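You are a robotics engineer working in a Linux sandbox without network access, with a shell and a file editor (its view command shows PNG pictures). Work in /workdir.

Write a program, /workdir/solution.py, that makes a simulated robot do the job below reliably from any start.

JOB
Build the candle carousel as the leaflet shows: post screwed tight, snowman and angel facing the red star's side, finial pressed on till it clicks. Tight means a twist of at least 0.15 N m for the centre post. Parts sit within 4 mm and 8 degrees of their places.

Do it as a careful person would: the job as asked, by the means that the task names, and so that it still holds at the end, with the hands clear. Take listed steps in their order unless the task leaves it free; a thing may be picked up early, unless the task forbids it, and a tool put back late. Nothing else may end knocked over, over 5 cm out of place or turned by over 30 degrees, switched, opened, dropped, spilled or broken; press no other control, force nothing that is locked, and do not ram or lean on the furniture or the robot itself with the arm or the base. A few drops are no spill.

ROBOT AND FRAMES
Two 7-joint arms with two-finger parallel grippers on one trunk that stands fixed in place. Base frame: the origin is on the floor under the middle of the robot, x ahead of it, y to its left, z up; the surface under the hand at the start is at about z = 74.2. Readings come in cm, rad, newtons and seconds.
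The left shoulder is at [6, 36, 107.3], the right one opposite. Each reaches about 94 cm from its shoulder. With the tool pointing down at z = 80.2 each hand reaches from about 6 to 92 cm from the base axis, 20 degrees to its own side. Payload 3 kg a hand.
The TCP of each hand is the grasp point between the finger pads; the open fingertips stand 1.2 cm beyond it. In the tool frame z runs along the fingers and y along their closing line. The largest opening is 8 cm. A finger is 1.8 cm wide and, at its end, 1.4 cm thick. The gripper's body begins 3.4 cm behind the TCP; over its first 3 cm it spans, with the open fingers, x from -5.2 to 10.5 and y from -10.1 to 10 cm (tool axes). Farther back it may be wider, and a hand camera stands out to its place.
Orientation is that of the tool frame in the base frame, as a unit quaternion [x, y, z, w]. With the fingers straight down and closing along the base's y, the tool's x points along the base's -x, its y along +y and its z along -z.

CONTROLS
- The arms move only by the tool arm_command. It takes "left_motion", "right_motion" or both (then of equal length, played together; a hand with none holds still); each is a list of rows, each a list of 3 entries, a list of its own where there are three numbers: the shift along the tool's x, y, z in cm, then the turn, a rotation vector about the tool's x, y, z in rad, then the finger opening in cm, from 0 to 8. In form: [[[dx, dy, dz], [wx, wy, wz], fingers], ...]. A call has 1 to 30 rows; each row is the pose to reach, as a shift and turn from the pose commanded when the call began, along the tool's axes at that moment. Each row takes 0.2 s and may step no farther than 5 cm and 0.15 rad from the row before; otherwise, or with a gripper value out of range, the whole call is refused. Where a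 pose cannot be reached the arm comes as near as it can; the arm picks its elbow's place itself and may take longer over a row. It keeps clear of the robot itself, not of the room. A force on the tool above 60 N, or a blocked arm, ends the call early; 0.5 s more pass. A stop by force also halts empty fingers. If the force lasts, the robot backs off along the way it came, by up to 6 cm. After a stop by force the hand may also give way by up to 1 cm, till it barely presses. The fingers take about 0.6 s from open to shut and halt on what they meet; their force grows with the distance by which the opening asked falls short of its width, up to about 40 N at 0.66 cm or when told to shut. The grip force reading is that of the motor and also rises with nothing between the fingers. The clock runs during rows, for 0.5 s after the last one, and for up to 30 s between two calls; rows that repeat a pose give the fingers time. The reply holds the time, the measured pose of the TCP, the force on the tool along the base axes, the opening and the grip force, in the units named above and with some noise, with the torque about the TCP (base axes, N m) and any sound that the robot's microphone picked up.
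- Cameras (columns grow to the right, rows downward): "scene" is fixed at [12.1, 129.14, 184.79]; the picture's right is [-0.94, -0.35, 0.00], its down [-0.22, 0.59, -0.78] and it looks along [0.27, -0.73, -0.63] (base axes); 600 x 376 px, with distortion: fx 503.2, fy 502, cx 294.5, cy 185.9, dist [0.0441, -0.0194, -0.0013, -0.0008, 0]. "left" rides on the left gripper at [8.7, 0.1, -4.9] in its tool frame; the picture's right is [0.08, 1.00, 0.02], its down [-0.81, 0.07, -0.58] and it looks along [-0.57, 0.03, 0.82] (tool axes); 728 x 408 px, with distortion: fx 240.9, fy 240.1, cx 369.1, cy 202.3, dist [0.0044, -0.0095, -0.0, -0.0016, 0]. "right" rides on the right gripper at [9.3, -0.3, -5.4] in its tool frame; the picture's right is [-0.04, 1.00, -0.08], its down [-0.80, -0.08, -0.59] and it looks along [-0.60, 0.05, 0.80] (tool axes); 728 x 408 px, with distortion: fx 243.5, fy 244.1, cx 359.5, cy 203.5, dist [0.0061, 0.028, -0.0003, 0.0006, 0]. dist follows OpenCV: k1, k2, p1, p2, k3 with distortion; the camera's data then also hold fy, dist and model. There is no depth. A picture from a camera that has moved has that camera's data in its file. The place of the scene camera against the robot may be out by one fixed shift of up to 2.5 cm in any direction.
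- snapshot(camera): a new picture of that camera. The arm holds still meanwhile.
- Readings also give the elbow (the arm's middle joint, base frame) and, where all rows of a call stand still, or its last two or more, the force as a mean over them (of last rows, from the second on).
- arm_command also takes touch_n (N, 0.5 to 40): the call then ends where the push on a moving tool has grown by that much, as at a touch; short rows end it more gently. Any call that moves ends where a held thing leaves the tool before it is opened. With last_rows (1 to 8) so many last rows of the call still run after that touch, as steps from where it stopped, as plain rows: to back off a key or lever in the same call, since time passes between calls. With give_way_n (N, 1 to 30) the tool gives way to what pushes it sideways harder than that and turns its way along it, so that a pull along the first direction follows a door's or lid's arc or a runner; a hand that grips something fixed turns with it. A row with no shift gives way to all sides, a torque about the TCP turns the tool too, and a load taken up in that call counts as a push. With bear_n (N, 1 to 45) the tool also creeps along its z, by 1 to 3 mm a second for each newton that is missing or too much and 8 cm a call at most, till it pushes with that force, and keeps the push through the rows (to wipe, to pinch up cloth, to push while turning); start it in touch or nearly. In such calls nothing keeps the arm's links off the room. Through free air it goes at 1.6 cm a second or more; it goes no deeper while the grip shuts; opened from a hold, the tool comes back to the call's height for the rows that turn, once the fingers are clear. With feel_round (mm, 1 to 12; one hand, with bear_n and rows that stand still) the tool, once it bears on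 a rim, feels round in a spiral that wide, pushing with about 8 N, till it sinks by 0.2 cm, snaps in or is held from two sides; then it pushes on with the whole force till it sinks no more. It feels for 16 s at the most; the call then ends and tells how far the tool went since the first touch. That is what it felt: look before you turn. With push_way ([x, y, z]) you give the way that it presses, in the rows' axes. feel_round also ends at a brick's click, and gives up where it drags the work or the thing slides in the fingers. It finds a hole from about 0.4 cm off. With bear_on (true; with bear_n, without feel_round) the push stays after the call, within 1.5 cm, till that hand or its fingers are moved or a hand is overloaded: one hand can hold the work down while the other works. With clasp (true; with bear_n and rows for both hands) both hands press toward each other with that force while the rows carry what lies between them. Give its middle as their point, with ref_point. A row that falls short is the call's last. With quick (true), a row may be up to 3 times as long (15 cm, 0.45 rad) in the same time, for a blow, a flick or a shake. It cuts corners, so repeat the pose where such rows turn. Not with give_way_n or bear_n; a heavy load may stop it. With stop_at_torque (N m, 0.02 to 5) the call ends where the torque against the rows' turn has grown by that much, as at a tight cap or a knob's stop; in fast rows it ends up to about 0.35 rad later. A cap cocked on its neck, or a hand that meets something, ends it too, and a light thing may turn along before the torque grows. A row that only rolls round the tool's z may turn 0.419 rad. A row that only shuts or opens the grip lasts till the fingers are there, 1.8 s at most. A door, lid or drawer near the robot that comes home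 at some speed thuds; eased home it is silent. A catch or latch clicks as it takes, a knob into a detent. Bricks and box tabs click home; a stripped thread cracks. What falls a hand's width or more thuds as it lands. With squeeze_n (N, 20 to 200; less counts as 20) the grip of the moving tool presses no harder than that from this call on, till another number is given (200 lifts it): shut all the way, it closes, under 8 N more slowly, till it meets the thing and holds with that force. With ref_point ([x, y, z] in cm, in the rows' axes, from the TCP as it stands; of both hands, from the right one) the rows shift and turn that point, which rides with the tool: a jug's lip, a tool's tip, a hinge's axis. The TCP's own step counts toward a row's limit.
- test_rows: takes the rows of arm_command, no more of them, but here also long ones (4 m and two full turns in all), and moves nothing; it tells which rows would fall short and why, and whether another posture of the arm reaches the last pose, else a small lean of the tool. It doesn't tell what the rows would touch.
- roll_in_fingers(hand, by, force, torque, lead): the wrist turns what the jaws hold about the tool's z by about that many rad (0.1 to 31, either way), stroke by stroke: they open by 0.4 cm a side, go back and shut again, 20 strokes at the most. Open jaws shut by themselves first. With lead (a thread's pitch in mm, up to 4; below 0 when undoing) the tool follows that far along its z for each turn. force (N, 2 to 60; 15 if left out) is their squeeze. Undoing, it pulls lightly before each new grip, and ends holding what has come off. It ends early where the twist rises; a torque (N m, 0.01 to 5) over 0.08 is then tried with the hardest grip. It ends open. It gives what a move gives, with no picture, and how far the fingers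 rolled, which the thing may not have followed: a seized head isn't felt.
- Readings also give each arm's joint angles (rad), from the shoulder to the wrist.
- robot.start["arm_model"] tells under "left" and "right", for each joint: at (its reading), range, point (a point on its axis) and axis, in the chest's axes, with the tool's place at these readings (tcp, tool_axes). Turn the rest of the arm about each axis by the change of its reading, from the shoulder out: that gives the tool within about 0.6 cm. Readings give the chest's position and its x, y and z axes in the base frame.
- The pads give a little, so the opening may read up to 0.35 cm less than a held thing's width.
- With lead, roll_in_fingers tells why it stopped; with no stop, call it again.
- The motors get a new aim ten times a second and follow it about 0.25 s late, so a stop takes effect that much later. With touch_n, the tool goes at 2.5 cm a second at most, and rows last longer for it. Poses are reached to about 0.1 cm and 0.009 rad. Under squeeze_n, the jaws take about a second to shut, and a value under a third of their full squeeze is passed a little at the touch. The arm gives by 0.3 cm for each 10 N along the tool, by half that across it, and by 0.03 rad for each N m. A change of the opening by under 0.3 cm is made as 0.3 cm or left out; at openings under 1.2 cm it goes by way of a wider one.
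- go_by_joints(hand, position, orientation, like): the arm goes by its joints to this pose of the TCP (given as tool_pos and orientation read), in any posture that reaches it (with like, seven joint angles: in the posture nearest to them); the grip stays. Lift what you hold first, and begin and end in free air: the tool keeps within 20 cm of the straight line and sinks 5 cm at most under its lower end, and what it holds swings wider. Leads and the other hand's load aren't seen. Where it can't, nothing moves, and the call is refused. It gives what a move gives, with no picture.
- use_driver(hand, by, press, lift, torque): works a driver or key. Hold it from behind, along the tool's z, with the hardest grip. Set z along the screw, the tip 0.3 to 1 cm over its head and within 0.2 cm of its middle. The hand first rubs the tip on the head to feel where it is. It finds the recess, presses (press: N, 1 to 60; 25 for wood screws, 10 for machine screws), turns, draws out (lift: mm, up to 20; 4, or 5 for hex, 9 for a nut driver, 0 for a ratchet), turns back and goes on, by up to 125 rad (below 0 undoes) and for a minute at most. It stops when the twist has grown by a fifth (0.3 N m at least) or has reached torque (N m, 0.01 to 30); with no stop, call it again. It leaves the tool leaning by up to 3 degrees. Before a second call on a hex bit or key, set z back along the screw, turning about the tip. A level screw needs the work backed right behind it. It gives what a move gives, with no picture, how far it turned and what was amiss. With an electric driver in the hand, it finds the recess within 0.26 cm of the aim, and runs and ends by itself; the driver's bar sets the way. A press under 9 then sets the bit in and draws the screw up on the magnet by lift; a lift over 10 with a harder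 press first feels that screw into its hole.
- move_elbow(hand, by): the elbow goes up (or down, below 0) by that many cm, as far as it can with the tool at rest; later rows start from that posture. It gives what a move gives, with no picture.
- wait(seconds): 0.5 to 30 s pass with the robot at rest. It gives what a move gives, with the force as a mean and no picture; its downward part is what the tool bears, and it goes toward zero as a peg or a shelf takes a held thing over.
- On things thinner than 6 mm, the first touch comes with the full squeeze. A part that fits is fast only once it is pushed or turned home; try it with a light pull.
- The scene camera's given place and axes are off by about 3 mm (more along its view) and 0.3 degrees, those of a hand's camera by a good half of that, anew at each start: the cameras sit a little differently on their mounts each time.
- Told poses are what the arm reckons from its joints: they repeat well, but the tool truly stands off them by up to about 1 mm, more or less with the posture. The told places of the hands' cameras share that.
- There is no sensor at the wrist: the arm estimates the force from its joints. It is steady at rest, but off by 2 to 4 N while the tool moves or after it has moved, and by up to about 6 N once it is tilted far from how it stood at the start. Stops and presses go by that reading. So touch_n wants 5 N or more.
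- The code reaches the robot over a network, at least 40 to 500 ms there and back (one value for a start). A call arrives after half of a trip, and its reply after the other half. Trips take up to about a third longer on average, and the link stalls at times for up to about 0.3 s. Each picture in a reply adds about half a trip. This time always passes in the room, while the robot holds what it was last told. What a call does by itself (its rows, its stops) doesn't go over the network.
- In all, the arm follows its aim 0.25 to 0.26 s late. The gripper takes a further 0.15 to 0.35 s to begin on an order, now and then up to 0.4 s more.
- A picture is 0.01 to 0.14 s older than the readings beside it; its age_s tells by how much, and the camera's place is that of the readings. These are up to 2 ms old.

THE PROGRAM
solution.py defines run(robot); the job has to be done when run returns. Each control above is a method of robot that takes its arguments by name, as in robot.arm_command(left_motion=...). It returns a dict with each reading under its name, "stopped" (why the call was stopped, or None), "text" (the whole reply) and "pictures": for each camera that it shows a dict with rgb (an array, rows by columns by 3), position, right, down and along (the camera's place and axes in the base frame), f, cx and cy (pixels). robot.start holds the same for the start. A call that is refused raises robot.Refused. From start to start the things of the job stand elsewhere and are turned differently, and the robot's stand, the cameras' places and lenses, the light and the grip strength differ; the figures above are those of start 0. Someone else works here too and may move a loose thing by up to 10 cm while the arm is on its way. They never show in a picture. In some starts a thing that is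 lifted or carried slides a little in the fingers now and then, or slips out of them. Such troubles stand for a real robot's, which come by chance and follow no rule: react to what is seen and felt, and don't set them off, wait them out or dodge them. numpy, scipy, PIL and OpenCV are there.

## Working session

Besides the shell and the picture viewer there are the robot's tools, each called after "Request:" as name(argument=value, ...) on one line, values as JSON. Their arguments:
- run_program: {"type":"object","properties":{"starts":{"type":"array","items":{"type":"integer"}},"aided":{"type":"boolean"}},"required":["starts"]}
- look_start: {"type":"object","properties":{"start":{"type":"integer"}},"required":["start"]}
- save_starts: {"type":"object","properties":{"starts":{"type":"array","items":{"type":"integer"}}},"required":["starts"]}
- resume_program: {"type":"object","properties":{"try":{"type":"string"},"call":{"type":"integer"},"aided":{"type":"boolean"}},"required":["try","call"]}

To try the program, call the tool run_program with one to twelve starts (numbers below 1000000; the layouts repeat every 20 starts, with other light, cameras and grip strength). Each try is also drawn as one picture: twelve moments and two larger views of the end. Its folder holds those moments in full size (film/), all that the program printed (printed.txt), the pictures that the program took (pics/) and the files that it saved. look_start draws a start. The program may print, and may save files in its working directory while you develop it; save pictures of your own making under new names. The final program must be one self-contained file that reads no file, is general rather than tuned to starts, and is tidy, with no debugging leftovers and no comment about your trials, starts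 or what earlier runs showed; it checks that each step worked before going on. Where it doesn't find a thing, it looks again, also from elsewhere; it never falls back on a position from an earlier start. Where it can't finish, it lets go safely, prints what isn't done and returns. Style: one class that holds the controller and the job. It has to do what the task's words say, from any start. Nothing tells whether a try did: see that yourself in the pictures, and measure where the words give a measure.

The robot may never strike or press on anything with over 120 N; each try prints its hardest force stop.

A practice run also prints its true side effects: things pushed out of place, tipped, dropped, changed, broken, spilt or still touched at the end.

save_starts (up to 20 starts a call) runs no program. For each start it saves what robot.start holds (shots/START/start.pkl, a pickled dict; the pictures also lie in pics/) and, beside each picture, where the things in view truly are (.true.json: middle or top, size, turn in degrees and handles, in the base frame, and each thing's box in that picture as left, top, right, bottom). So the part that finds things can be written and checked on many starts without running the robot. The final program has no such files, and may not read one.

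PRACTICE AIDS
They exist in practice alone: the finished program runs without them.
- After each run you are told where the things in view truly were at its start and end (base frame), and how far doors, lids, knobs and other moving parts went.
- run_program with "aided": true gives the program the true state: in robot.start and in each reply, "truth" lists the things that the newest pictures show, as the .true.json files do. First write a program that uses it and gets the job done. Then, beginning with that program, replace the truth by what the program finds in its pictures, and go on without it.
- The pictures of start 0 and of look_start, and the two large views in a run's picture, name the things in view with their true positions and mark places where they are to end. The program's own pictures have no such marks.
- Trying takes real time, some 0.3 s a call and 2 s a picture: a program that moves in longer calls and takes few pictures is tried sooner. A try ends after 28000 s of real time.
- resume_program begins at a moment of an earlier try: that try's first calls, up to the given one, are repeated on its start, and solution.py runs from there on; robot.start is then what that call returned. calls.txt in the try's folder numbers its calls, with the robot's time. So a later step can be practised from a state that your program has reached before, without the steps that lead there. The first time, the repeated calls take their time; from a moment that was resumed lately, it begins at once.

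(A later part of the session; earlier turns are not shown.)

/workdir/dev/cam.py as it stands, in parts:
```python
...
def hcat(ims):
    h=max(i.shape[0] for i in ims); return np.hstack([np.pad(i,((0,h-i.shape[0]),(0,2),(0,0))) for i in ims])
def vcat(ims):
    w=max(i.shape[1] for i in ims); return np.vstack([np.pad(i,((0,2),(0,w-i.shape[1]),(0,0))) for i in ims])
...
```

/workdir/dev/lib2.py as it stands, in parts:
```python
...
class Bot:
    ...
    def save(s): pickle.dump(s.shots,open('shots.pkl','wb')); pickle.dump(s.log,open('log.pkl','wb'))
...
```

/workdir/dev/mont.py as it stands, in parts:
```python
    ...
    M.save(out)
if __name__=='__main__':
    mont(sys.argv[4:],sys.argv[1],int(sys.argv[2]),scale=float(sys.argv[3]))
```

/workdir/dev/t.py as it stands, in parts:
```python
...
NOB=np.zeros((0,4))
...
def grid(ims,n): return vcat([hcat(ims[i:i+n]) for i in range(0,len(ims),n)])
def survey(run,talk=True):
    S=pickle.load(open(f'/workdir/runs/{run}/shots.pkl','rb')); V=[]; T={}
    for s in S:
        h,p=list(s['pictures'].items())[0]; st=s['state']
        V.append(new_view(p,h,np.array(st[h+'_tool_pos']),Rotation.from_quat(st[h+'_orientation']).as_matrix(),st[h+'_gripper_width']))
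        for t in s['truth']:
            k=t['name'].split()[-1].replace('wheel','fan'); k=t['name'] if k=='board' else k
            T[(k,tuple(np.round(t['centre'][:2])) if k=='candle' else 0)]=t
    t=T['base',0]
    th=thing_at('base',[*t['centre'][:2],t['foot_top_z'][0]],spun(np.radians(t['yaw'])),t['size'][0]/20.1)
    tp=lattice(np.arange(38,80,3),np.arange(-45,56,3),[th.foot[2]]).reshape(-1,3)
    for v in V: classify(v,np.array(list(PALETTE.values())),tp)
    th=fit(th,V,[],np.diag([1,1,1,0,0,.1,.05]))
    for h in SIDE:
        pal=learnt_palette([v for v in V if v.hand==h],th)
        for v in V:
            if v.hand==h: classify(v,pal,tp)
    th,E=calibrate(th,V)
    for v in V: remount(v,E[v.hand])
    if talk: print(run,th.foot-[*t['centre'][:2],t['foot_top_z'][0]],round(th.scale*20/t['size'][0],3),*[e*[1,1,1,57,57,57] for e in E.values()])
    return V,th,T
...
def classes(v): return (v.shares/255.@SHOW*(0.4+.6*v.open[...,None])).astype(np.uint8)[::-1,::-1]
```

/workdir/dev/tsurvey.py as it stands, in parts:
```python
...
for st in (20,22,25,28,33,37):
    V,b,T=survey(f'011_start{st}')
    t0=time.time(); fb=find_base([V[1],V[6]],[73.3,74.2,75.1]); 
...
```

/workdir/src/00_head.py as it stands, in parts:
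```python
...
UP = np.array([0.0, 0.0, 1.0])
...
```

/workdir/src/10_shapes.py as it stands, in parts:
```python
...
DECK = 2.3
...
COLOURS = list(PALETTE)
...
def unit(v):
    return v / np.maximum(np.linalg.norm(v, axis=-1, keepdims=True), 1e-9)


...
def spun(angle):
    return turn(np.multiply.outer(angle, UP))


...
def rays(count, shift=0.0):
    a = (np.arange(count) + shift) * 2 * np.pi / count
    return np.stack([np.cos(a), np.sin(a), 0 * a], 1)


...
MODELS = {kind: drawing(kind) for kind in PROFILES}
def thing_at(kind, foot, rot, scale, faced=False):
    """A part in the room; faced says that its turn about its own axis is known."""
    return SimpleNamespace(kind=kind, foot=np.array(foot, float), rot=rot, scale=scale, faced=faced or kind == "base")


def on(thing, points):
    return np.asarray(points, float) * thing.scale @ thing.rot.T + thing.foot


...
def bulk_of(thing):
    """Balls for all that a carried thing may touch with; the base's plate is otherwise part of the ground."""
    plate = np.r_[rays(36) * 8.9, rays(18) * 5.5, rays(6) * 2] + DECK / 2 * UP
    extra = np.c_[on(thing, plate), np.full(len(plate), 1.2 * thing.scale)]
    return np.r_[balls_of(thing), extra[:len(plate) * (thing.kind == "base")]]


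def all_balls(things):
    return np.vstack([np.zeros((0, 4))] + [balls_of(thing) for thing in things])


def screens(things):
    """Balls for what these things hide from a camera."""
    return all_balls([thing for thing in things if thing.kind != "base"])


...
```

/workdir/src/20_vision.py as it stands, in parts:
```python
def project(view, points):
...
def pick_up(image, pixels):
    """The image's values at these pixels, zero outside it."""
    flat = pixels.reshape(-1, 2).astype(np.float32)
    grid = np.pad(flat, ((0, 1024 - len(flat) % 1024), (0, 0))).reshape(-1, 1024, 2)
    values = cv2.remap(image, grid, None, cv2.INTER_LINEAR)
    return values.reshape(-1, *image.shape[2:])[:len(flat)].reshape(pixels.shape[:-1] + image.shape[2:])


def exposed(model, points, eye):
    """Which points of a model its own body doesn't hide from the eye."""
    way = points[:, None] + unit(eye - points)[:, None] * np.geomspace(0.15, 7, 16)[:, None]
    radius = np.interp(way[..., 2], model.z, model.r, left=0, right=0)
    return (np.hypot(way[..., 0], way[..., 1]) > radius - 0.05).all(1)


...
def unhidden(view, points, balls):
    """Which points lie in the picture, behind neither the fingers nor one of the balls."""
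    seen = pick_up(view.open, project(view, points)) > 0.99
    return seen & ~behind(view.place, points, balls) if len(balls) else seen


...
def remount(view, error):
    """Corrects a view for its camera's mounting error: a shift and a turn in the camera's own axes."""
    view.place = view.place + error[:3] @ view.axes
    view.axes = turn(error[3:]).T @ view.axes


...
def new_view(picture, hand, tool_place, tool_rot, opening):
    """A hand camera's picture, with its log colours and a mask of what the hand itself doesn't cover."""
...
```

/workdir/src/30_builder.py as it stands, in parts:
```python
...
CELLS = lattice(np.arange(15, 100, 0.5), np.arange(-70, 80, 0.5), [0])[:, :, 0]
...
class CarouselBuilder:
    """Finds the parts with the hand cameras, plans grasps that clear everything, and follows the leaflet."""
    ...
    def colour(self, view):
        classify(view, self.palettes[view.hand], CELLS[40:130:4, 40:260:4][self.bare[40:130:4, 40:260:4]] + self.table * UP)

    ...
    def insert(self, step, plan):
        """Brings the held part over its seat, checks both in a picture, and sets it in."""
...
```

```bash
cd /workdir; ls runs/017_start15; cut -c1-200 runs/017_start15/log.txt | head -170
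```

```text
calls.txt
film
film.png
log.txt
pics
printed.txt
solution.py
stage_227.pkl
stage_425.pkl
stage_61.pkl
stage_768.pkl
views.pkl
  38    66    track base [70.45 15.03 76.29] t0 y-94.9 m0.46 p0.73 | err [-0.15 -0.07  0.49] t0 dy0.1
  38    66    survey base [70.59 15.13 75.98] t0 y-94.9 m0.63 p0.83 | err [-0.01  0.03  0.18] t0 dy0.1
  38    66    stock post [57.42 31.56 84.68] t0 m0.60 p0.65 | err [0.02 0.06 0.18] t0
  38    66    stock tree [75.35 -1.32 78.46] t0 m0.50 p0.54 | err [ 0.05 -0.02  0.16] t0
  38    66    stock angel [69.62 -3.77 77.98] t0 m0.73 p0.55 | err [0.02 0.03 0.08] t0
  38    66    stock snowman [60.07 -7.03 78.17] t0 m0.56 p0.33 | err [-0.03  0.07  0.07] t0
  38    66    stock candle [80.8  -7.68 78.46] t0 m0.70 p0.73 | err [0.1  0.02 0.16] t0
  38    66    stock candle [ 74.96 -12.06  78.46] t0 m0.65 p0.59 | err [0.06 0.04 0.16] t0
  38    66    stock candle [ 64.59 -14.01  78.41] t0 m0.65 p0.64 | err [-0.01 -0.01  0.11] t0
  38    66    stock candle [69.89 -9.36 79.28] t2 m0.53 p0.53 | err [-0.01 -0.06  0.98] t0
  38    66    stock fan [69.41 42.09 76.35] t0 m0.68 p0.87 | err [0.11 0.09 0.15] t0
  38    66    stock finial [55.42 37.78 75.95] t105 m0.60 p0.72 | err [0.22 0.28 0.15] t85
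  42    80    track base [70.64 15.17 75.98] t0 y-95.2 m0.52 p0.86 | err [0.04 0.07 0.18] t0 dy-0.2
  42    80 grasp base left way 1 lean 0 score 4.23
  45    86    pregrasp d0.07 base [70.65 15.24 75.98] t0 y-95.2 m0.51 p0.79 | err [0.05 0.14 0.18] t0 dy-0.2
  48    92 width 0.74 0.78 off [ 0.03 -0.05 -0.01]
  49    92    believed base [70.68 15.17 75.98] t0 y-95.2 m0.37 p0.83 | err [0.08 0.07 0.18] t0 dy-0.2
  49    92    inhand base [70.68 15.26 75.98] t0 y-95.2 m0.46 p0.81 | err [0.08 0.16 0.18] t0 dy-0.2
  54   102 lowered [-0.01  0.01  0.01] [1.8, 1.0, -7.0] True
  54   102    touch base [46.99 10.01 75.99] t0 y-39.7 | err [-0.01  0.01  0.19] t0 dy0.3
  61   114    track base [47.06  9.98 75.98] t0 y-40.2 m0.49 p0.84 | err [0.06 0.08 0.18] t0 dy-0.2
  61   114 STAGE 0 real 101 cpu 13
  66   127    inspect2 post [57.45 31.52 84.68] t0 m0.65 p0.73 | err [0.05 0.02 0.18] t0
  68   132    inspect3 post [57.49 31.51 84.67] t0 m0.65 p0.74 | err [0.09 0.01 0.17] t0
  68   132 mount post [10.43 21.53 -1.91] False 0.0
  68   132 grasp post left way 0 lean 0 score 4.4
  71   138    pregrasp d0.03 post [57.47 31.54 84.67] t0 m0.58 p0.70 | err [0.07 0.04 0.17] t0
  74   145 width 0.5 0.51 off [-0.01 -0.05  0.03]
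  75   145    believed post [57.48 31.51 84.67] t0 m0.66 p0.79 | err [0.08 0.01 0.17] t0
  75   145    inhand post [57.48 31.53 84.88] t2 m0.67 p0.82 | err [0.08 0.03 0.38] t0
  79   152    believed post [47.04 10.   90.  ] t0 m0.47 p0.58 | err [ 0.14 -0.    1.5 ] t0
  79   152    inhand post [47.06  9.98 89.83] t1 m0.52 p0.61 | err [ 0.16 -0.02  1.33] t0
  79   152    track base [47.01  9.92 75.98] t0 y-40.2 m0.53 p0.69 | err [0.01 0.02 0.18] t0 dy-0.2
  80   154 lowered [-0.13  0.01  2.51] [3.2, 0.6, -0.6] True
  80   154    touch post [47.38  9.91 89.09] t0 | err [0.18 0.01 1.49] t1
  82   157 lowered [ 0.07 -0.03  2.16] [3.7, -0.2, 0.2] True
  82   157    touch post [46.56  9.91 88.74] t0 | err [0.06 0.01 1.54] t0
  83   159 lowered [-0.06 -0.05  2.16] [1.0, -0.5, 0.5] True
  83   159    touch post [46.91  9.88 88.74] t0 | err [ 0.11 -0.02  1.54] t0
  84   220    . roll_in_fingers fingers rolled: 18.85 strokes: 7
  91   232    track base [46.79  9.94 75.98] t0 y-44.1 m0.54 p0.72 | err [ 0.19 -0.06  0.18] t0 dy-0.1
  91   232    inspect2 post [46.72  9.99 86.75] t0 m0.72 p0.83 | err [ 0.12 -0.01  0.15] t0
  93   237    track base [46.73  9.92 75.98] t0 y-44.3 m0.54 p0.75 | err [ 0.13 -0.08  0.18] t0 dy-0.3
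  93   237    inspect3 post [46.75  9.96 86.73] t0 m0.72 p0.81 | err [ 0.15 -0.04  0.13] t0
  93   237 grasp post left way 6 lean -50 score 3.84
  97   247    pregrasp d0.10 post [46.65  9.97 86.73] t0 m0.43 p0.41 | err [ 0.05 -0.03  0.13] t0
 100   254 width 2.64 2.68 off [ 0.01  0.05 -0.03]
 102   257 turned [1.2, 1.9, 5.7] [-0.49, 0.02, -0.27] [-83.0, -44.0]
 103   260 turned [1.6, 2.1, 5.4] [-0.44, 0.1, -0.32] [-92.0, -44.0]
 104   262 turned [2.6, 1.8, 5.9] [-0.42, 0.29, -0.19] [-102.0, -44.0]
 105   264 twist 0.0 [3.2, 1.6, 0.4] [-0.46, 0.23, -0.19]
 112   279    track base [46.66  9.89 75.98] t0 y-44.4 m0.58 p0.77 | err [ 0.06 -0.01  0.18] t0 dy-0.4
 112   279    inspect2 post [46.7   9.92 86.72] t0 m0.64 p0.70 | err [0.1  0.02 0.12] t0
 114   282    track base [46.68  9.86 75.98] t0 y-44.4 m0.61 p0.83 | err [ 0.08 -0.04  0.18] t0 dy-0.4
 114   282    inspect3 post [46.75  9.94 86.72] t0 m0.65 p0.72 | err [0.15 0.04 0.12] t0
 114   282 grasp post left way 6 lean -50 score 3.84
 119   296    pregrasp d0.06 post [46.69  9.95 86.72] t0 m0.41 p0.41 | err [0.09 0.05 0.12] t0
 122   302 width 2.64 2.68 off [ 0.03 -0.02  0.03]
 124   305 turned [3.9, 4.6, 11.3] [-0.54, 0.31, 0.0] [-111.0, -44.0]
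 125   308 turned [1.8, 2.8, 10.8] [-0.28, 0.1, -0.19] [-120.0, -44.0]
 126   310 turned [2.5, 4.3, 10.7] [-0.28, 0.24, -0.09] [-129.0, -44.0]
 127   312 twist -0.03 [3.7, 1.5, 0.1] [-0.42, 0.3, -0.06]
 134   328    track base [46.74  9.81 75.98] t0 y-44.4 m0.58 p0.78 | err [ 0.04 -0.09  0.18] t0 dy-0.4
 134   328    inspect2 post [46.77  9.85 86.72] t0 m0.62 p0.69 | err [ 0.07 -0.05  0.12] t0
 136   331    track base [46.76  9.78 75.98] t0 y-44.4 m0.61 p0.82 | err [ 0.06 -0.12  0.18] t0 dy-0.4
 136   331    inspect3 post [46.81  9.87 86.68] t0 m0.63 p0.68 | err [ 0.11 -0.03  0.08] t0
 136   331 grasp post left way 6 lean -50 score 3.84
 141   345    pregrasp d0.07 post [46.74  9.89 86.68] t0 m0.48 p0.50 | err [ 0.04 -0.01  0.08] t0
 144   351 width 2.64 2.68 off [-0.03  0.01 -0.02]
 146   355 turned [2.0, 3.2, 14.5] [-0.26, 0.34, 0.05] [-138.0, -44.0]
 147   357 turned [0.8, 4.4, 15.3] [-0.59, 0.49, -0.28] [-147.0, -44.0]
 148   360 turned [1.7, 3.7, 14.9] [-0.15, 0.42, -0.16] [-156.0, -44.0]
 149   361 twist -0.010000000000000009 [3.7, 1.5, 1.3] [-0.42, 0.43, -0.15]
 156   378    track base [46.75  9.8  75.98] t0 y-44.3 m0.58 p0.76 | err [ 0.05 -0.1   0.18] t0 dy-0.3
 156   378    inspect2 post [46.78  9.84 86.7 ] t0 m0.63 p0.70 | err [ 0.08 -0.06  0.1 ] t0
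 158   381    track base [46.77  9.77 75.98] t0 y-44.3 m0.60 p0.82 | err [ 0.07 -0.13  0.18] t0 dy-0.3
 158   381    inspect3 post [46.83  9.85 86.67] t0 m0.62 p0.69 | err [ 0.13 -0.05  0.07] t0
 158   381 grasp post left way 6 lean -50 score 3.84
 163   395    pregrasp d0.11 post [46.72  9.88 86.67] t0 m0.42 p0.39 | err [ 0.02 -0.02  0.07] t0
 166   401 width 2.64 2.68 off [ 0.01 -0.04  0.02]
 168   405 turned [1.4, 4.1, 20.1] [-0.31, 0.31, -0.17] [-165.0, -44.0]
 169   408 turned [2.0, 4.8, 21.2] [-0.33, 0.29, -0.2] [-174.0, -44.0]
 170   410 turned [2.8, 5.6, 19.4] [-0.15, 0.41, -0.3] [177.0, -44.0]
 171   412 twist -0.04999999999999999 [4.3, 2.3, 0.1] [-0.41, 0.39, -0.25]
 172   415 TROUBLE the post is not tight
 181   436    track base [46.77  9.78 75.98] t0 y-43.9 m0.52 p0.87 | err [ 0.07 -0.02  0.18] t0 dy0.1
 185   443    track base [46.79  9.75 75.98] t0 y-44.1 m0.57 p0.90 | err [ 0.09 -0.05  0.18] t0 dy-0.1
 185   443    inspect2 post [46.75  9.76 86.68] t0 m0.67 p0.78 | err [ 0.05 -0.04  0.18] t0
 187   447    track base [46.79  9.72 75.98] t0 y-44.1 m0.59 p0.91 | err [ 0.09 -0.08  0.18] t0 dy-0.1
 187   447    inspect3 post [46.8   9.76 86.68] t0 m0.65 p0.76 | err [ 0.1  -0.04  0.18] t0
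 187   447 mount post [0.01 0.05 0.1 ] True 0.0
 187   447 grasp post left way 0 lean 0 score 4.4
 190   457    pregrasp d0.01 post [46.8   9.78 86.68] t0 y-44.1 m0.66 p0.75 | err [ 0.1  -0.02  0.18] t0 dy138.9
 193   463 width 0.5 0.51 off [-0.02 -0.04 -0.01]
 196   467 lowered [ 0.11 -0.02  0.11] [1.1, 2.1, -0.6] True
 196   467    touch post [46.8   9.65 86.69] t0 y-44.2 | err [ 0.1  -0.05  0.19] t0 dy138.8
 197   528    . roll_in_fingers fingers rolled: 18.675 strokes: 7
 204   540    track base [46.76  9.48 75.98] t0 y-73.1 m0.58 p0.88 | err [ 0.16 -0.02  0.18] t0 dy-0.1
 204   540    inspect2 post [46.69  9.54 86.66] t0 m0.69 p0.79 | err [0.09 0.04 0.16] t0
 206   545    track base [46.7   9.45 75.98] t0 y-72.9 m0.57 p0.86 | err [ 0.1  -0.05  0.18] t0 dy0.1
 206   545    inspect3 post [46.74  9.48 86.65] t0 m0.69 p0.80 | err [ 0.14 -0.02  0.15] t0
 206   545 grasp post left way 6 lean -50 score 3.84
 210   556    pregrasp d0.09 post [46.65  9.51 86.65] t0 m0.45 p0.48 | err [0.05 0.01 0.15] t0
 213   562 width 2.64 2.68 off [-0.06  0.05 -0.03]
 215   566 turned [1.2, 2.8, 7.7] [-0.46, 0.04, -0.09] [106.0, -73.0]
 216   568 turned [3.4, 0.6, 8.3] [-0.37, 0.43, 0.42] [97.0, -74.0]
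 217   570 turned [2.9, 1.9, 9.0] [-0.52, 0.28, 0.07] [89.0, -82.0]
 218   572 twist 0.38 [3.8, 2.7, 1.1] [-0.56, 0.17, -0.31]
 225   589    track base [46.67  9.4  75.98] t0 y-82.8 m0.59 p0.82 | err [ 0.07 -0.1   0.18] t0 dy-0.8
 225   589    inspect2 post [46.71  9.42 86.66] t0 m0.64 p0.70 | err [ 0.11 -0.08  0.16] t0
 227   591    track base [46.69  9.39 75.98] t0 y-82.8 m0.61 p0.84 | err [ 0.09 -0.11  0.18] t0 dy-0.8
 227   591    inspect3 post [46.74  9.44 86.66] t0 m0.65 p0.68 | err [ 0.14 -0.06  0.16] t0
 227   591 mount post [0.08 0.05 0.08] True 0.0
 227   591 STAGE 1 real 532 cpu 39
 233   605    inspect2 tree [75.43 -1.29 78.39] t0 m0.40 p0.58 | err [0.13 0.01 0.09] t0
 235   609    inspect3 tree [75.4  -1.27 78.43] t0 m0.46 p0.58 | err [0.1  0.03 0.13] t0
 235   609 mount tree [ 23.43 -11.34  -1.51] False 0.0
 235   609 grasp tree left way 1 lean 35 score 4.05
 238   615    pregrasp d0.21 tree [75.37 -1.06 78.43] t0 m0.58 p0.65 | err [0.07 0.24 0.13] t0
 241   622 width 2.54 2.61 off [ 0.01  0.01 -0.03]
 242   622    believed tree [75.41 -1.27 78.43] t0 m0.43 p0.55 | err [0.11 0.03 0.13] t0
 242   622    inhand tree [75.39 -1.05 78.42] t2 m0.47 p0.55 | err [0.09 0.25 0.12] t0
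 248   634    believed tree [52.02 10.05 83.39] t0 m0.20 p0.19 | err [0.12 0.05 0.09] t0
 248   634    inhand tree [52.18  9.92 83.4 ] t4 m0.23 p0.19 | err [ 0.28 -0.08  0.1 ] t0
 248   634    track base [46.89  9.46 75.98] t0 y-83.0 m0.37 p0.55 | err [ 0.29 -0.04  0.18] t0 dy-1.0
 252   638    believed tree [52.01 10.04 83.42] t0 m0.20 p0.21 | err [0.11 0.04 0.12] t0
 252   638    inhand tree [52.17  9.91 83.45] t3 m0.24 p0.19 | err [ 0.27 -0.09  0.15] t0
 252   638    track base [48.71  0.07 75.98] t0 y131.3 m0.14 p0.43 | err [ 2.11 -9.43  0.18] t0 dy-146.7
 256   643    believed tree [51.98 10.05 83.43] t0 m0.22 p0.21 | err [0.08 0.05 0.13] t0
 256   643    inhand tree [52.16  9.92 83.44] t3 m0.25 p0.20 | err [ 0.26 -0.08  0.14] t0
 256   643    track base [48.94  0.16 75.98] t0 y134.3 m0.15 p0.52 | err [ 2.34 -9.34  0.18] t0 dy-143.7
 256   643 TROUBLE the base is not where it was
 272   692    track base [46.79  9.51 75.98] t0 y-82.6 m0.52 p0.84 | err [0.19 0.01 0.18] t0 dy-0.6
 276   698    inspect2 tree [43.45 31.56 77.45] t0 m0.34 p0.27 | err [0.05 0.06 0.05] t0
 280   710    inspect3 tree [43.44 31.55 77.44] t0 m0.44 p0.40 | err [0.04 0.05 0.04] t0
 280   710    neighbour finial [55.05 37.81 75.77] t77 m0.50 p0.85 | err [ 0.25  0.21 -0.03] t82
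 280   710 mount tree [-8.66 21.35 -2.5 ] False 0.0
 280   710 grasp tree left way 0 lean -60 score 4.09
 283   718    pregrasp d0.06 tree [43.38 31.57 77.44] t0 m0.38 p0.58 | err [-0.02  0.07  0.04] t0
 286   725 width 2.64 2.61 off [0.06 0.04 0.02]
 287   725    believed tree [43.5  31.56 77.44] t0 m0.03 p0.52 | err [ 0.   -0.04  0.04] t0
 287   725    inhand tree [43.5  31.59 77.35] t8 m0.11 p0.53 | err [ 0.   -0.01 -0.05] t0
 292   735    believed tree [52.13 10.21 83.3 ] t0 m0.03 p0.56 | err [-0.07  0.01 -0.  ] t1
 292   735    inhand tree [52.13 10.21 83.57] t5 m0.13 p0.51 | err [-0.07  0.01  0.27] t1
 292   735    track base [46.68  9.45 75.98] t0 y-82.6 m0.52 p0.88 | err [ 0.08 -0.05  0.18] t0 dy-0.6
 295   741 lowered [-0.09  0.06  1.  ] [0.5, -0.1, 0.2] True
 295   741    touch tree [51.91 10.19 80.94] t0 | err [-0.09 -0.01  0.04] t1
 296   744    . arm_command the left tool went since the first touch: [0.08, 0.0, -1.06] stopped in row 6 (left hand): it sank and bears again, or is held from two sides; the commanded pose is now the
 296   744 felt [ 0.02  0.05 -0.04] stopped in row 6 (left hand): it sank and bears again, or is held from two sides; the commanded pose is now the measured one
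 296   744    felt tree [52.04 10.18 79.9 ] t1 | err [-0.06  0.08 -0.  ] t0
 307   778    track base [46.9   9.48 75.98] t0 y-82.7 m0.47 p0.76 | err [0.2  0.08 0.18] t0 dy0.3
 307   778    inspect2 tree [52.21 10.14 79.84] t0 m0.38 p0.52 | err [ 0.11  0.04 -0.06] t0
 309   781    track base [46.92  9.47 75.98] t0 y-82.8 m0.47 p0.68 | err [0.22 0.07 0.18] t0 dy0.2
 309   781    inspect3 tree [52.23 10.17 79.89] t0 m0.37 p0.39 | err [ 0.13  0.07 -0.01] t0
 313   793    track base [46.89  9.49 75.98] t0 y-82.8 m0.45 p0.68 | err [0.19 0.09 0.18] t0 dy0.2
 313   793    inspect4 tree [52.24 10.19 79.9 ] t0 m0.40 p0.32 | err [0.14 0.09 0.  ] t0
 335   830    track base [46.72  9.45 75.98] t0 y-82.8 m0.51 p0.64 | err [0.02 0.05 0.18] t0 dy0.2
 335   830    stock tree [52.16 10.13 79.87] t0 m0.48 p0.55 | err [ 0.06  0.03 -0.03] t0
 342   842    track base [46.72  9.46 75.98] t0 y-82.4 m0.41 p0.56 | err [0.02 0.06 0.18] t0 dy0.6
 342   842    inspect2 tree [52.15 10.2  80.01] t0 m0.35 p0.26 | err [0.05 0.1  0.11] t0
 346   861    track base [46.73  9.44 75.98] t0 y-82.6 m0.42 p0.58 | err [0.03 0.04 0.18] t0 dy0.4
 346   861    inspect3 tree [52.14 10.19 80.02] t0 m0.31 p0.26 | err [0.04 0.09 0.12] t0
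 350   873    track base [46.71  9.42 75.98] t0 y-82.6 m0.46 p0.64 | err [0.01 0.02 0.18] t0 dy0.4
 350   873    inspect4 tree [52.09 10.1  79.97] t0 m0.39 p0.41 | err [-0.01  0.    0.07] t0
 375   912    track base [46.69  9.51 75.98] t0 y-82.9 m0.48 p0.61 | err [-0.01  0.11  0.18] t0 dy0.1
 375   912    stock tree [52.11 10.18 79.85] t0 m0.47 p0.54 | err [ 0.01  0.08 -0.05] t0
 382   940    track base [46.89  9.5  75.98] t0 y-82.8 m0.48 p0.77 | err [0.19 0.1  0.18] t0 dy0.2
 382   940    inspect2 tree [52.16 10.12 79.8 ] t0 m0.40 p0.52 | err [ 0.06  0.02 -0.1 ] t0
 384   943    track base [46.91  9.48 75.98] t0 y-82.9 m0.47 p0.68 | err [0.21 0.08 0.18] t0 dy0.1
 384   943    inspect3 tree [52.22 10.17 79.9 ] t0 m0.37 p0.38 | err [ 0.12  0.07 -0.  ] t0
```

```bash
cd /workdir && grep STAGE runs/017_start15/log.txt; cut -c1-150 runs/017_start15/log.txt | sed -n '182,232p'; head -12 runs/017_start15/calls.txt; ls runs/017_start15/pics | head -8; ls -l --time-style=full-iso runs/017_start15/pics | awk '{print $7,$9}' | grep png | sed -n '1,30p' | tr '\n' ' '
```

```text
  61   114 STAGE 0 real 101 cpu 13
 227   591 STAGE 1 real 532 cpu 39
 425  1044 STAGE 2 real 876 cpu 67
 768  1725 STAGE 2 real 1417 cpu 103
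 425  1044 STAGE 2 real 876 cpu 67
 433  1062    inspect2 angel [69.59 -3.8  78.04] t0 y154.3 m0.56 p0.61 c0.21 | err [-0.01 -0.    0.14] t0 dy9.3
 437  1073    inspect3 angel [69.63 -3.77 78.03] t1 y147.5 m0.57 p0.60 c0.84 | err [0.03 0.03 0.13] t0 dy2.5
 441  1081    inspect4 angel [69.6  -3.73 78.02] t0 y147.2 m0.57 p0.66 c1.12 | err [0.   0.07 0.12] t0 dy2.2
 441  1081 mount angel [23.29 -8.09 -1.51] False 130.2
 441  1081 grasp angel right way 13 lean 35 score 3.45
 446  1097    pregrasp d0.19 angel [69.43 -3.8  78.02] t0 y147.2 m0.53 p0.68 c1.12 | err [-0.17 -0.    0.12] t0 dy2.2
 449  1103 width 1.71 1.85 off [-0.03  0.05 -0.02]
 450  1103    believed angel [69.61 -3.7  78.02] t0 y147.2 m0.28 p0.32 | err [0.01 0.   0.12] t1 dy2.2
 450  1103    inhand angel [69.59 -3.69 78.08] t11 y146.9 m0.31 p0.38 | err [-0.01  0.01  0.18] t1 dy1.9
 455  1122    believed angel [46.33  4.29 82.94] t0 y-82.5 m0.27 p0.22 | err [ 0.03 -0.01  0.04] t1 dy2.5
 455  1122    inhand angel [46.38  4.17 83.01] t5 y-82.6 m0.29 p0.22 | err [ 0.08 -0.13  0.11] t1 dy2.4
 455  1122    track base [48.63  0.56 75.98] t0 y133.4 m0.07 p0.20 | err [ 1.93 -8.84  0.18] t0 dy-143.6
 459  1127    believed angel [46.2   4.37 83.02] t0 y-82.6 m0.24 p0.19 | err [-0.   -0.03  0.12] t1 dy1.4
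 459  1127    inhand angel [46.26  4.22 83.06] t1 y-82.6 m0.27 p0.20 | err [ 0.06 -0.18  0.16] t1 dy1.4
 459  1127    track base [49.08  0.47 75.98] t0 y136.4 m0.08 p0.28 | err [ 2.38 -8.93  0.18] t0 dy-140.6
 463  1131    believed angel [46.25  4.42 83.04] t0 y-82.4 m0.24 p0.18 | err [-0.05  0.02  0.04] t0 dy1.6
 463  1131    inhand angel [46.3   4.3  83.11] t4 y-82.4 m0.26 p0.18 | err [-0.   -0.1   0.11] t0 dy1.6
 463  1131    track base [48.59  0.55 75.98] t0 y133.5 m0.07 p0.21 | err [ 1.89 -8.85  0.18] t0 dy-143.5
 463  1131 TROUBLE the base is not where it was
 479  1169    track base [46.73  9.45 75.98] t0 y-82.9 m0.47 p0.62 | err [0.03 0.05 0.18] t0 dy0.1
 485  1178    inspect2 angel [ 51.54 -23.97  77.08] t0 y-76.5 m0.49 p0.38 c0.55 | err [0.04 0.03 0.08] t0 dy7.5
 489  1188    inspect3 angel [ 51.51 -23.96  77.08] t0 y-80.4 m0.45 p0.31 c0.95 | err [0.01 0.04 0.08] t0 dy3.6
 489  1188 mount angel [  5.25 -28.33  -2.45] False 2.6
 489  1188 grasp angel right way 12 lean -60 score 3.49
 494  1200    pregrasp d0.26 angel [ 51.62 -24.19  77.08] t0 y-80.4 m0.00 p-0.04 c0.95 | err [ 1.52 -1.19  0.08] t0 dy27.6
 494  1200 TROUBLE the angel has moved
 503  1217    track base [46.73  9.44 75.98] t0 y-83.0 m0.47 p0.61 | err [0.03 0.04 0.18] t0 dy0.0
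 508  1223    inspect2 angel [ 50.77 -24.19  75.61] t0 m0.13 p0.25 | err [ 0.67 -1.19 -1.39] t0
 512  1234    inspect3 angel [ 50.39 -23.93  75.4 ] t0 m0.12 p0.18 | err [ 0.29 -0.93 -1.6 ] t0
 514  1238    inspect4 angel [ 50.6  -24.03  75.18] t124 m0.10 p0.13 | err [ 0.5  -1.03 -1.82] t0
 537  1276    track base [46.73  9.45 75.98] t0 y-82.8 m0.53 p0.65 | err [0.03 0.05 0.18] t0 dy0.2
 562  1316    track base [46.69  9.5  75.98] t0 y-82.8 m0.49 p0.62 | err [-0.01  0.1   0.18] t0 dy0.2
 585  1356    track base [46.72  9.47 75.98] t0 y-82.9 m0.54 p0.67 | err [0.02 0.07 0.18] t0 dy0.1
 585  1356    stock angel [ 50.04 -23.08  77.03] t0 m0.72 p0.45 | err [-0.06 -0.08  0.03] t0
 592  1368    inspect2 angel [ 50.08 -23.    77.08] t0 y-108.4 m0.54 p0.43 c0.75 | err [-0.02  0.    0.08] t0 dy-0.4
 594  1370    inspect3 angel [ 50.08 -22.99  77.09] t1 y-107.4 m0.51 p0.40 c1.04 | err [-0.02  0.01  0.09] t0 dy0.6
 594  1370 mount angel [  3.84 -27.36  -2.44] False 24.5
 594  1370 grasp angel right way 13 lean 35 score 3.45
 598  1378    pregrasp d0.26 angel [ 50.04 -23.24  77.09] t1 y-107.4 m0.55 p0.48 c1.04 | err [-0.06 -0.24  0.09] t0 dy0.6
 601  1384 width 1.74 1.85 off [0.05 0.03 0.02]
 602  1384    believed angel [ 50.14 -23.01  77.09] t1 y-107.4 m0.34 p0.27 | err [ 0.04 -0.01  0.09] t0 dy0.6
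 602  1384    inhand angel [ 49.95 -23.59  77.38] t2 y-107.4 m0.00 p0.00 | err [-0.15 -0.59  0.38] t0 dy0.6
 608  1400    believed angel [46.21  4.37 82.99] t0 y-82.4 m0.33 p0.28 | err [0.01 0.07 0.09] t1 dy0.6
 608  1400    inhand angel [46.26  3.95 83.12] t1 y-82.4 m0.37 p0.34 | err [ 0.06 -0.35  0.22] t1 dy0.6
 608  1400    track base [48.64  0.02 75.98] t0 y132.0 m0.17 p0.44 | err [ 1.94 -9.38  0.18] t0 dy-145.0
 612  1404    believed angel [46.25  4.4  83.  ] t0 y-83.0 m0.37 p0.32 | err [0.05 0.1  0.1 ] t1 dy0.0
 612  1404    inhand angel [46.28  4.2  83.02] t4 y-83.0 m0.39 p0.31 | err [ 0.08 -0.1   0.12] t1 dy0.0
 612  1404    track base [49.07  0.21 75.98] t0 y136.2 m0.16 p0.45 | err [ 2.37 -9.19  0.18] t0 dy-140.8
 616  1409    believed angel [46.27  4.3  83.03] t0 y-83.0 m0.37 p0.33 | err [ 0.07 -0.    0.13] t1 dy0.0
 616  1409    inhand angel [46.3   4.12 83.06] t4 y-83.0 m0.41 p0.30 | err [ 0.1  -0.18  0.16] t1 dy0.0
1 1.1 s arm_command
2 3.1 s go_by_joints
3 5.1 s go_by_joints
4 8.7 s arm_command
5 10.6 s go_by_joints
6 12.7 s go_by_joints
7 14.8 s go_by_joints
8 16.8 s go_by_joints
9 17.1 s snapshot
10 19.1 s go_by_joints
11 21.2 s go_by_joints
12 23.3 s go_by_joints
000_left.json
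000_left.png
000_right.json
000_right.png
000_scene.json
000_scene.png
012_left.json
012_left.png
00:00:00.000000000 000_left.png 00:00:00.000000000 000_right.png 00:00:00.000000000 000_scene.png 00:00:00.000000000 012_left.png 00:00:00.000000000 018_right.png 00:00:00.000000000 021_right.png 00:00:00.000000000 023_right.png 00:00:00.000000000 026_right.png 00:00:00.000000000 028_right.png 00:00:00.000000000 031_right.png 00:00:00.000000000 039_left.png 00:00:00.000000000 041_left.png 00:00:00.000000000 044_left.png 00:00:00.000000000 046_left.png 00:00:00.000000000 049_left.png 00:00:00.000000000 052_left.png 00:00:00.000000000 054_left.png 00:00:00.000000000 058_left.png 00:00:00.000000000 063_left.png 00:00:00.000000000 076_left.png 00:00:00.000000000 079_left.png 00:00:00.000000000 083_left.png 00:00:00.000000000 085_left.png 00:00:00.000000000 088_left.png 00:00:00.000000000 092_left.png 00:00:00.000000000 097_left.png 00:00:00.000000000 101_left.png 00:00:00.000000000 113_left.png 00:00:00.000000000 116_left.png 00:00:00.000000000 118_left.png 
```

```bash
cd /workdir && cat >> dev/t.py <<'E'
exec(open('/workdir/dev/hooks.py').read())
from PIL import Image
def log(bot,*w): print(*w)
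def records(run):
    d=glob.glob(f'/workdir/runs/{run}*')[0]; R=[]
    with open(d+'/views.pkl','rb') as f:
        try:
            while 1: R.append(pickle.load(f))
        except EOFError: pass
    P=sorted((p for p in glob.glob(d+'/pics/*.png') if '/000_' not in p),key=lambda p:int(p.split('/')[-1].split('_')[0]))
    for r,p in zip(R,P[len(P)-len(R):] if len(P)>len(R) else P): r['file']=p
    return {r['n']:r for r in R}
def bot_of(r):
    b=CarouselBuilder.__new__(CarouselBuilder); vars(b).update(pickle.loads(pickle.dumps(r['world']))); b.bare=np.ones(CELLS.shape[:2],bool); b.holds={}
    b.relief=np.full(CELLS.shape[:2],b.table)
    st=sorted(glob.glob(r['file'].split('/pics')[0]+'/stage_*.pkl'))
    if st:
        s=pickle.load(open(st[0],'rb')); b.bare,b.relief,b.arms=s['bare'],s['relief'],s['arms']
    return b
def view_of(r,b=None):
    b=b or bot_of(r)
    v=new_view(dict(r['picture'],rgb=np.array(Image.open(r['file']).convert('RGB'))),r['hand'],*r['pose'],r['opening'])
    remount(v,b.mounting[r['hand']]); b.colour(v); v.n=r['n']; return v
E
cat > /tmp/b.py <<'E'
exec(open('/workdir/dev/t.py').read())
R=records('017'); ims=[]
for n in (248,287,455,494,508,512):
    v=view_of(R[n]); ims+=[v.rgb[::-1,::-1],classes(v)]; print(n,v.level)
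b=bot_of(R[508]); print(COLOURS); print(b.palettes['right'].T); print(b.palettes['left'].T)
save('/tmp/a.png',grid([cv2.resize(i,None,fx=.66,fy=.66,interpolation=cv2.INTER_AREA) for i in ims],4))
E
python /tmp/b.py
```

```text
248 4.9267836
287 4.877551
455 4.7776184
494 4.919385
508 4.7828927
512 4.9062734
['red', 'green', 'blue', 'white', 'black', 'brass', 'wood', 'board', 'table', 'shadow']
[[-0.5  -0.5  -0.45  0.3  -1.1  -0.25  0.05 -0.35  0.   -0.55]
 [ 0.94 -0.47 -0.09  0.11  0.11  0.28  0.28  0.03  0.17  0.17]
 [ 1.32  0.18 -0.34  0.18  0.14  1.18  0.85  0.06  0.55  0.55]]
[[-0.56 -0.56 -0.51  0.24 -1.16 -0.31 -0.01 -0.41  0.   -0.55]
 [ 0.51 -0.34 -0.11  0.06  0.06  0.17  0.17 -0.02  0.11  0.11]
 [ 0.67  0.26 -0.17  0.22  0.18  0.96  0.63  0.1   0.49  0.49]]
```

View /tmp/a.png

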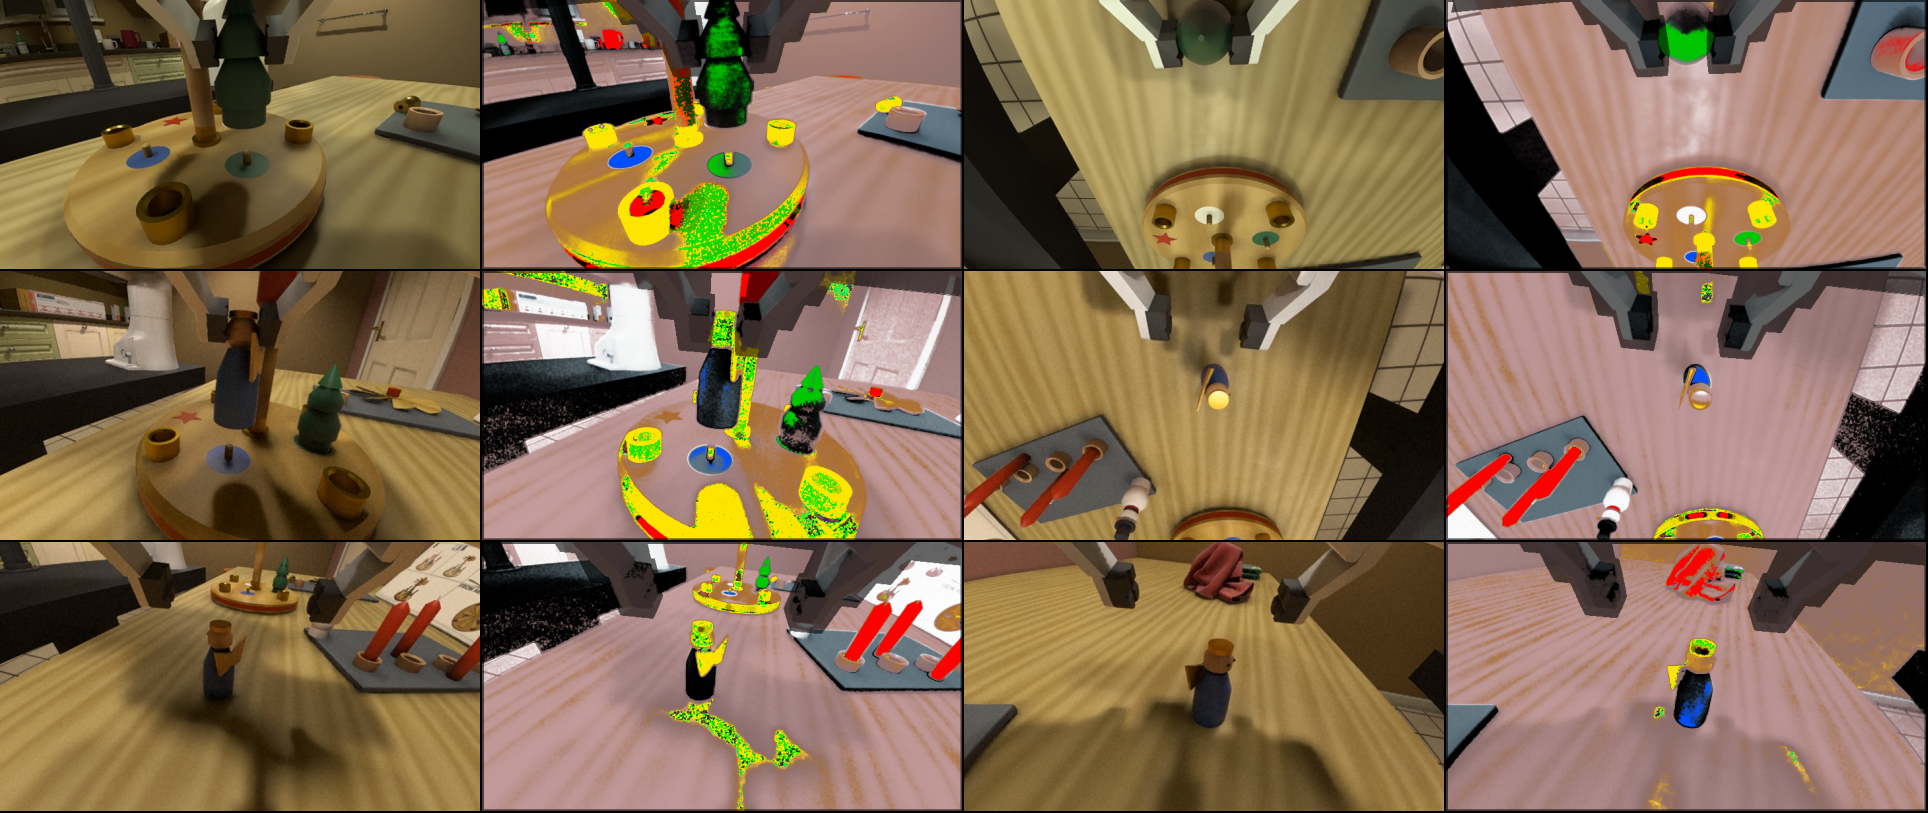

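```bash
cd /workdir && cat > dev/labels.py <<'E'
exec(open('/workdir/dev/t.py').read())
def true_things(truth,scale):
    out=[]
    for t in truth:
        k=t['name'].split()[-1].replace('wheel','fan')
        if k in MODELS and t['tilt']<3: out.append(thing_at(k,[*t['centre'][:2],t['foot_top_z'][0]],spun(np.radians(t['yaw'])),scale,True))
    return out
def samples(v,things,truth,table):
    raw=cv2.GaussianBlur(v.rgb.astype(np.float32),(0,0),1.0); out=[]
    def add(name,p,balls):
        p=p[unhidden(v,p,balls+[0,0,0,.4])&(np.linalg.norm(p-v.place,axis=1)<v.fx/5.5)]
        if len(p): out.extend((name,c,v.level) for c in pick_up(raw,project(v,p[np.random.permutation(len(p))[:40]])))
    for th in things:
        balls=screens([o for o in things if o is not th]); m=MODELS[th.kind]
        rows=m.skin if th.kind!='base' else m.marks
        eye=(v.place-th.foot)@th.rot/th.scale
        rows=rows[((unit(eye-rows[:,:3])*rows[:,3:6]).sum(1)>.4)&exposed(m,rows[:,:3],eye)]
        if th.kind=='angel': rows=rows[(rows[:,1]<0)&(rows[:,2]<4)]
        if th.kind in('candle','post'): rows=rows[rows[:,2]>2.5]
        for c in np.unique(rows[:,6]): add(th.kind+' '+COLOURS[int(c)],on(th,rows[rows[:,6]==c,:3]),balls)
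        if th.kind=='base': add('deck',on(th,np.r_[rays(20)*2.6,rays(4)*9.2]+DECK*UP),all_balls(things))
    for t in truth:
        if 'board' in t['name']:
            add('board',np.r_[t['centre'][:2],table+.9]+np.random.uniform(-1,1,(60,3))*[7,3,0]+[0,2.5 if 'candle' in t['name'] else 0,0],all_balls(things))
    b=[t for t in things if t.kind=='base']
    add('table',np.random.uniform([38,-40,table],[47,40,table],(80,3)),np.vstack([NOB]+[bulk_of(t) for t in things]))
    return out
if __name__=='__main__':
    D={}
    for st in (20,22,25,28,33,37):
        V,b,T=survey(f'011_start{st}',False); th=true_things(T.values(),b.scale)
        for v in V: D.setdefault((st,v.hand),[]).extend(samples(v,th,T.values(),b.foot[2]))
    R=records('017')
    for n,r in R.items():
        if n>40:
            v=view_of(r); D.setdefault((15,v.hand),[]).extend(samples(v,true_things(r['truth'],1.03),r['truth'],73.8))
    pickle.dump(D,open('/tmp/labels.pkl','wb'))
E
python dev/labels.py; cat > /tmp/b.py <<'E'
import pickle,numpy as np,cv2,sys
sys.path.insert(0,'/workdir/dev')
from cam import *
D=pickle.load(open('/tmp/labels.pkl','rb'))
O=np.float32([[0.33, 1, 0.5], [0.34, -1, 0.5], [0.33, 0, -1]])
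C={'table':(255,150,200),'board':(0,220,220),'deck':(170,110,50),'post wood':(170,110,50),'base brass':(255,230,0),'candle red':(255,0,0),'tree green':(0,200,0),'angel blue':(60,100,255),'snowman white':(255,255,255),'snowman black':(150,0,200)}
ims=[]
for key in [(15,'left'),(15,'right'),(20,'right'),(22,'right'),(25,'right'),(28,'right'),(33,'right'),(37,'right')]:
    im=np.zeros((300,900,3),np.uint8); im[:,::300]=90; im[0]=90
    L=D[key]
    for i in np.random.permutation(len(L))[:9000]:
        n,c,l=L[i]
        if n in C:
            a,b,d=np.log(c+4)@O; a-=l
            for k,(x,y) in enumerate((((a+2.4)*95,(b+.7)*130),((a+2.4)*95,(d+.6)*120),((b+.7)*130,(d+.6)*120))):
                if 0<x<300: cv2.circle(im,(int(x)+300*k,299-int(y)),1,C[n],-1)
    cv2.putText(im,str(key),(5,15),0,.5,(255,255,255)); ims.append(im)
save('/tmp/a.png',vcat([hcat(ims[i:i+2]) for i in range(0,8,2)]))
E
python /tmp/b.py
```

```text
(no output)
```

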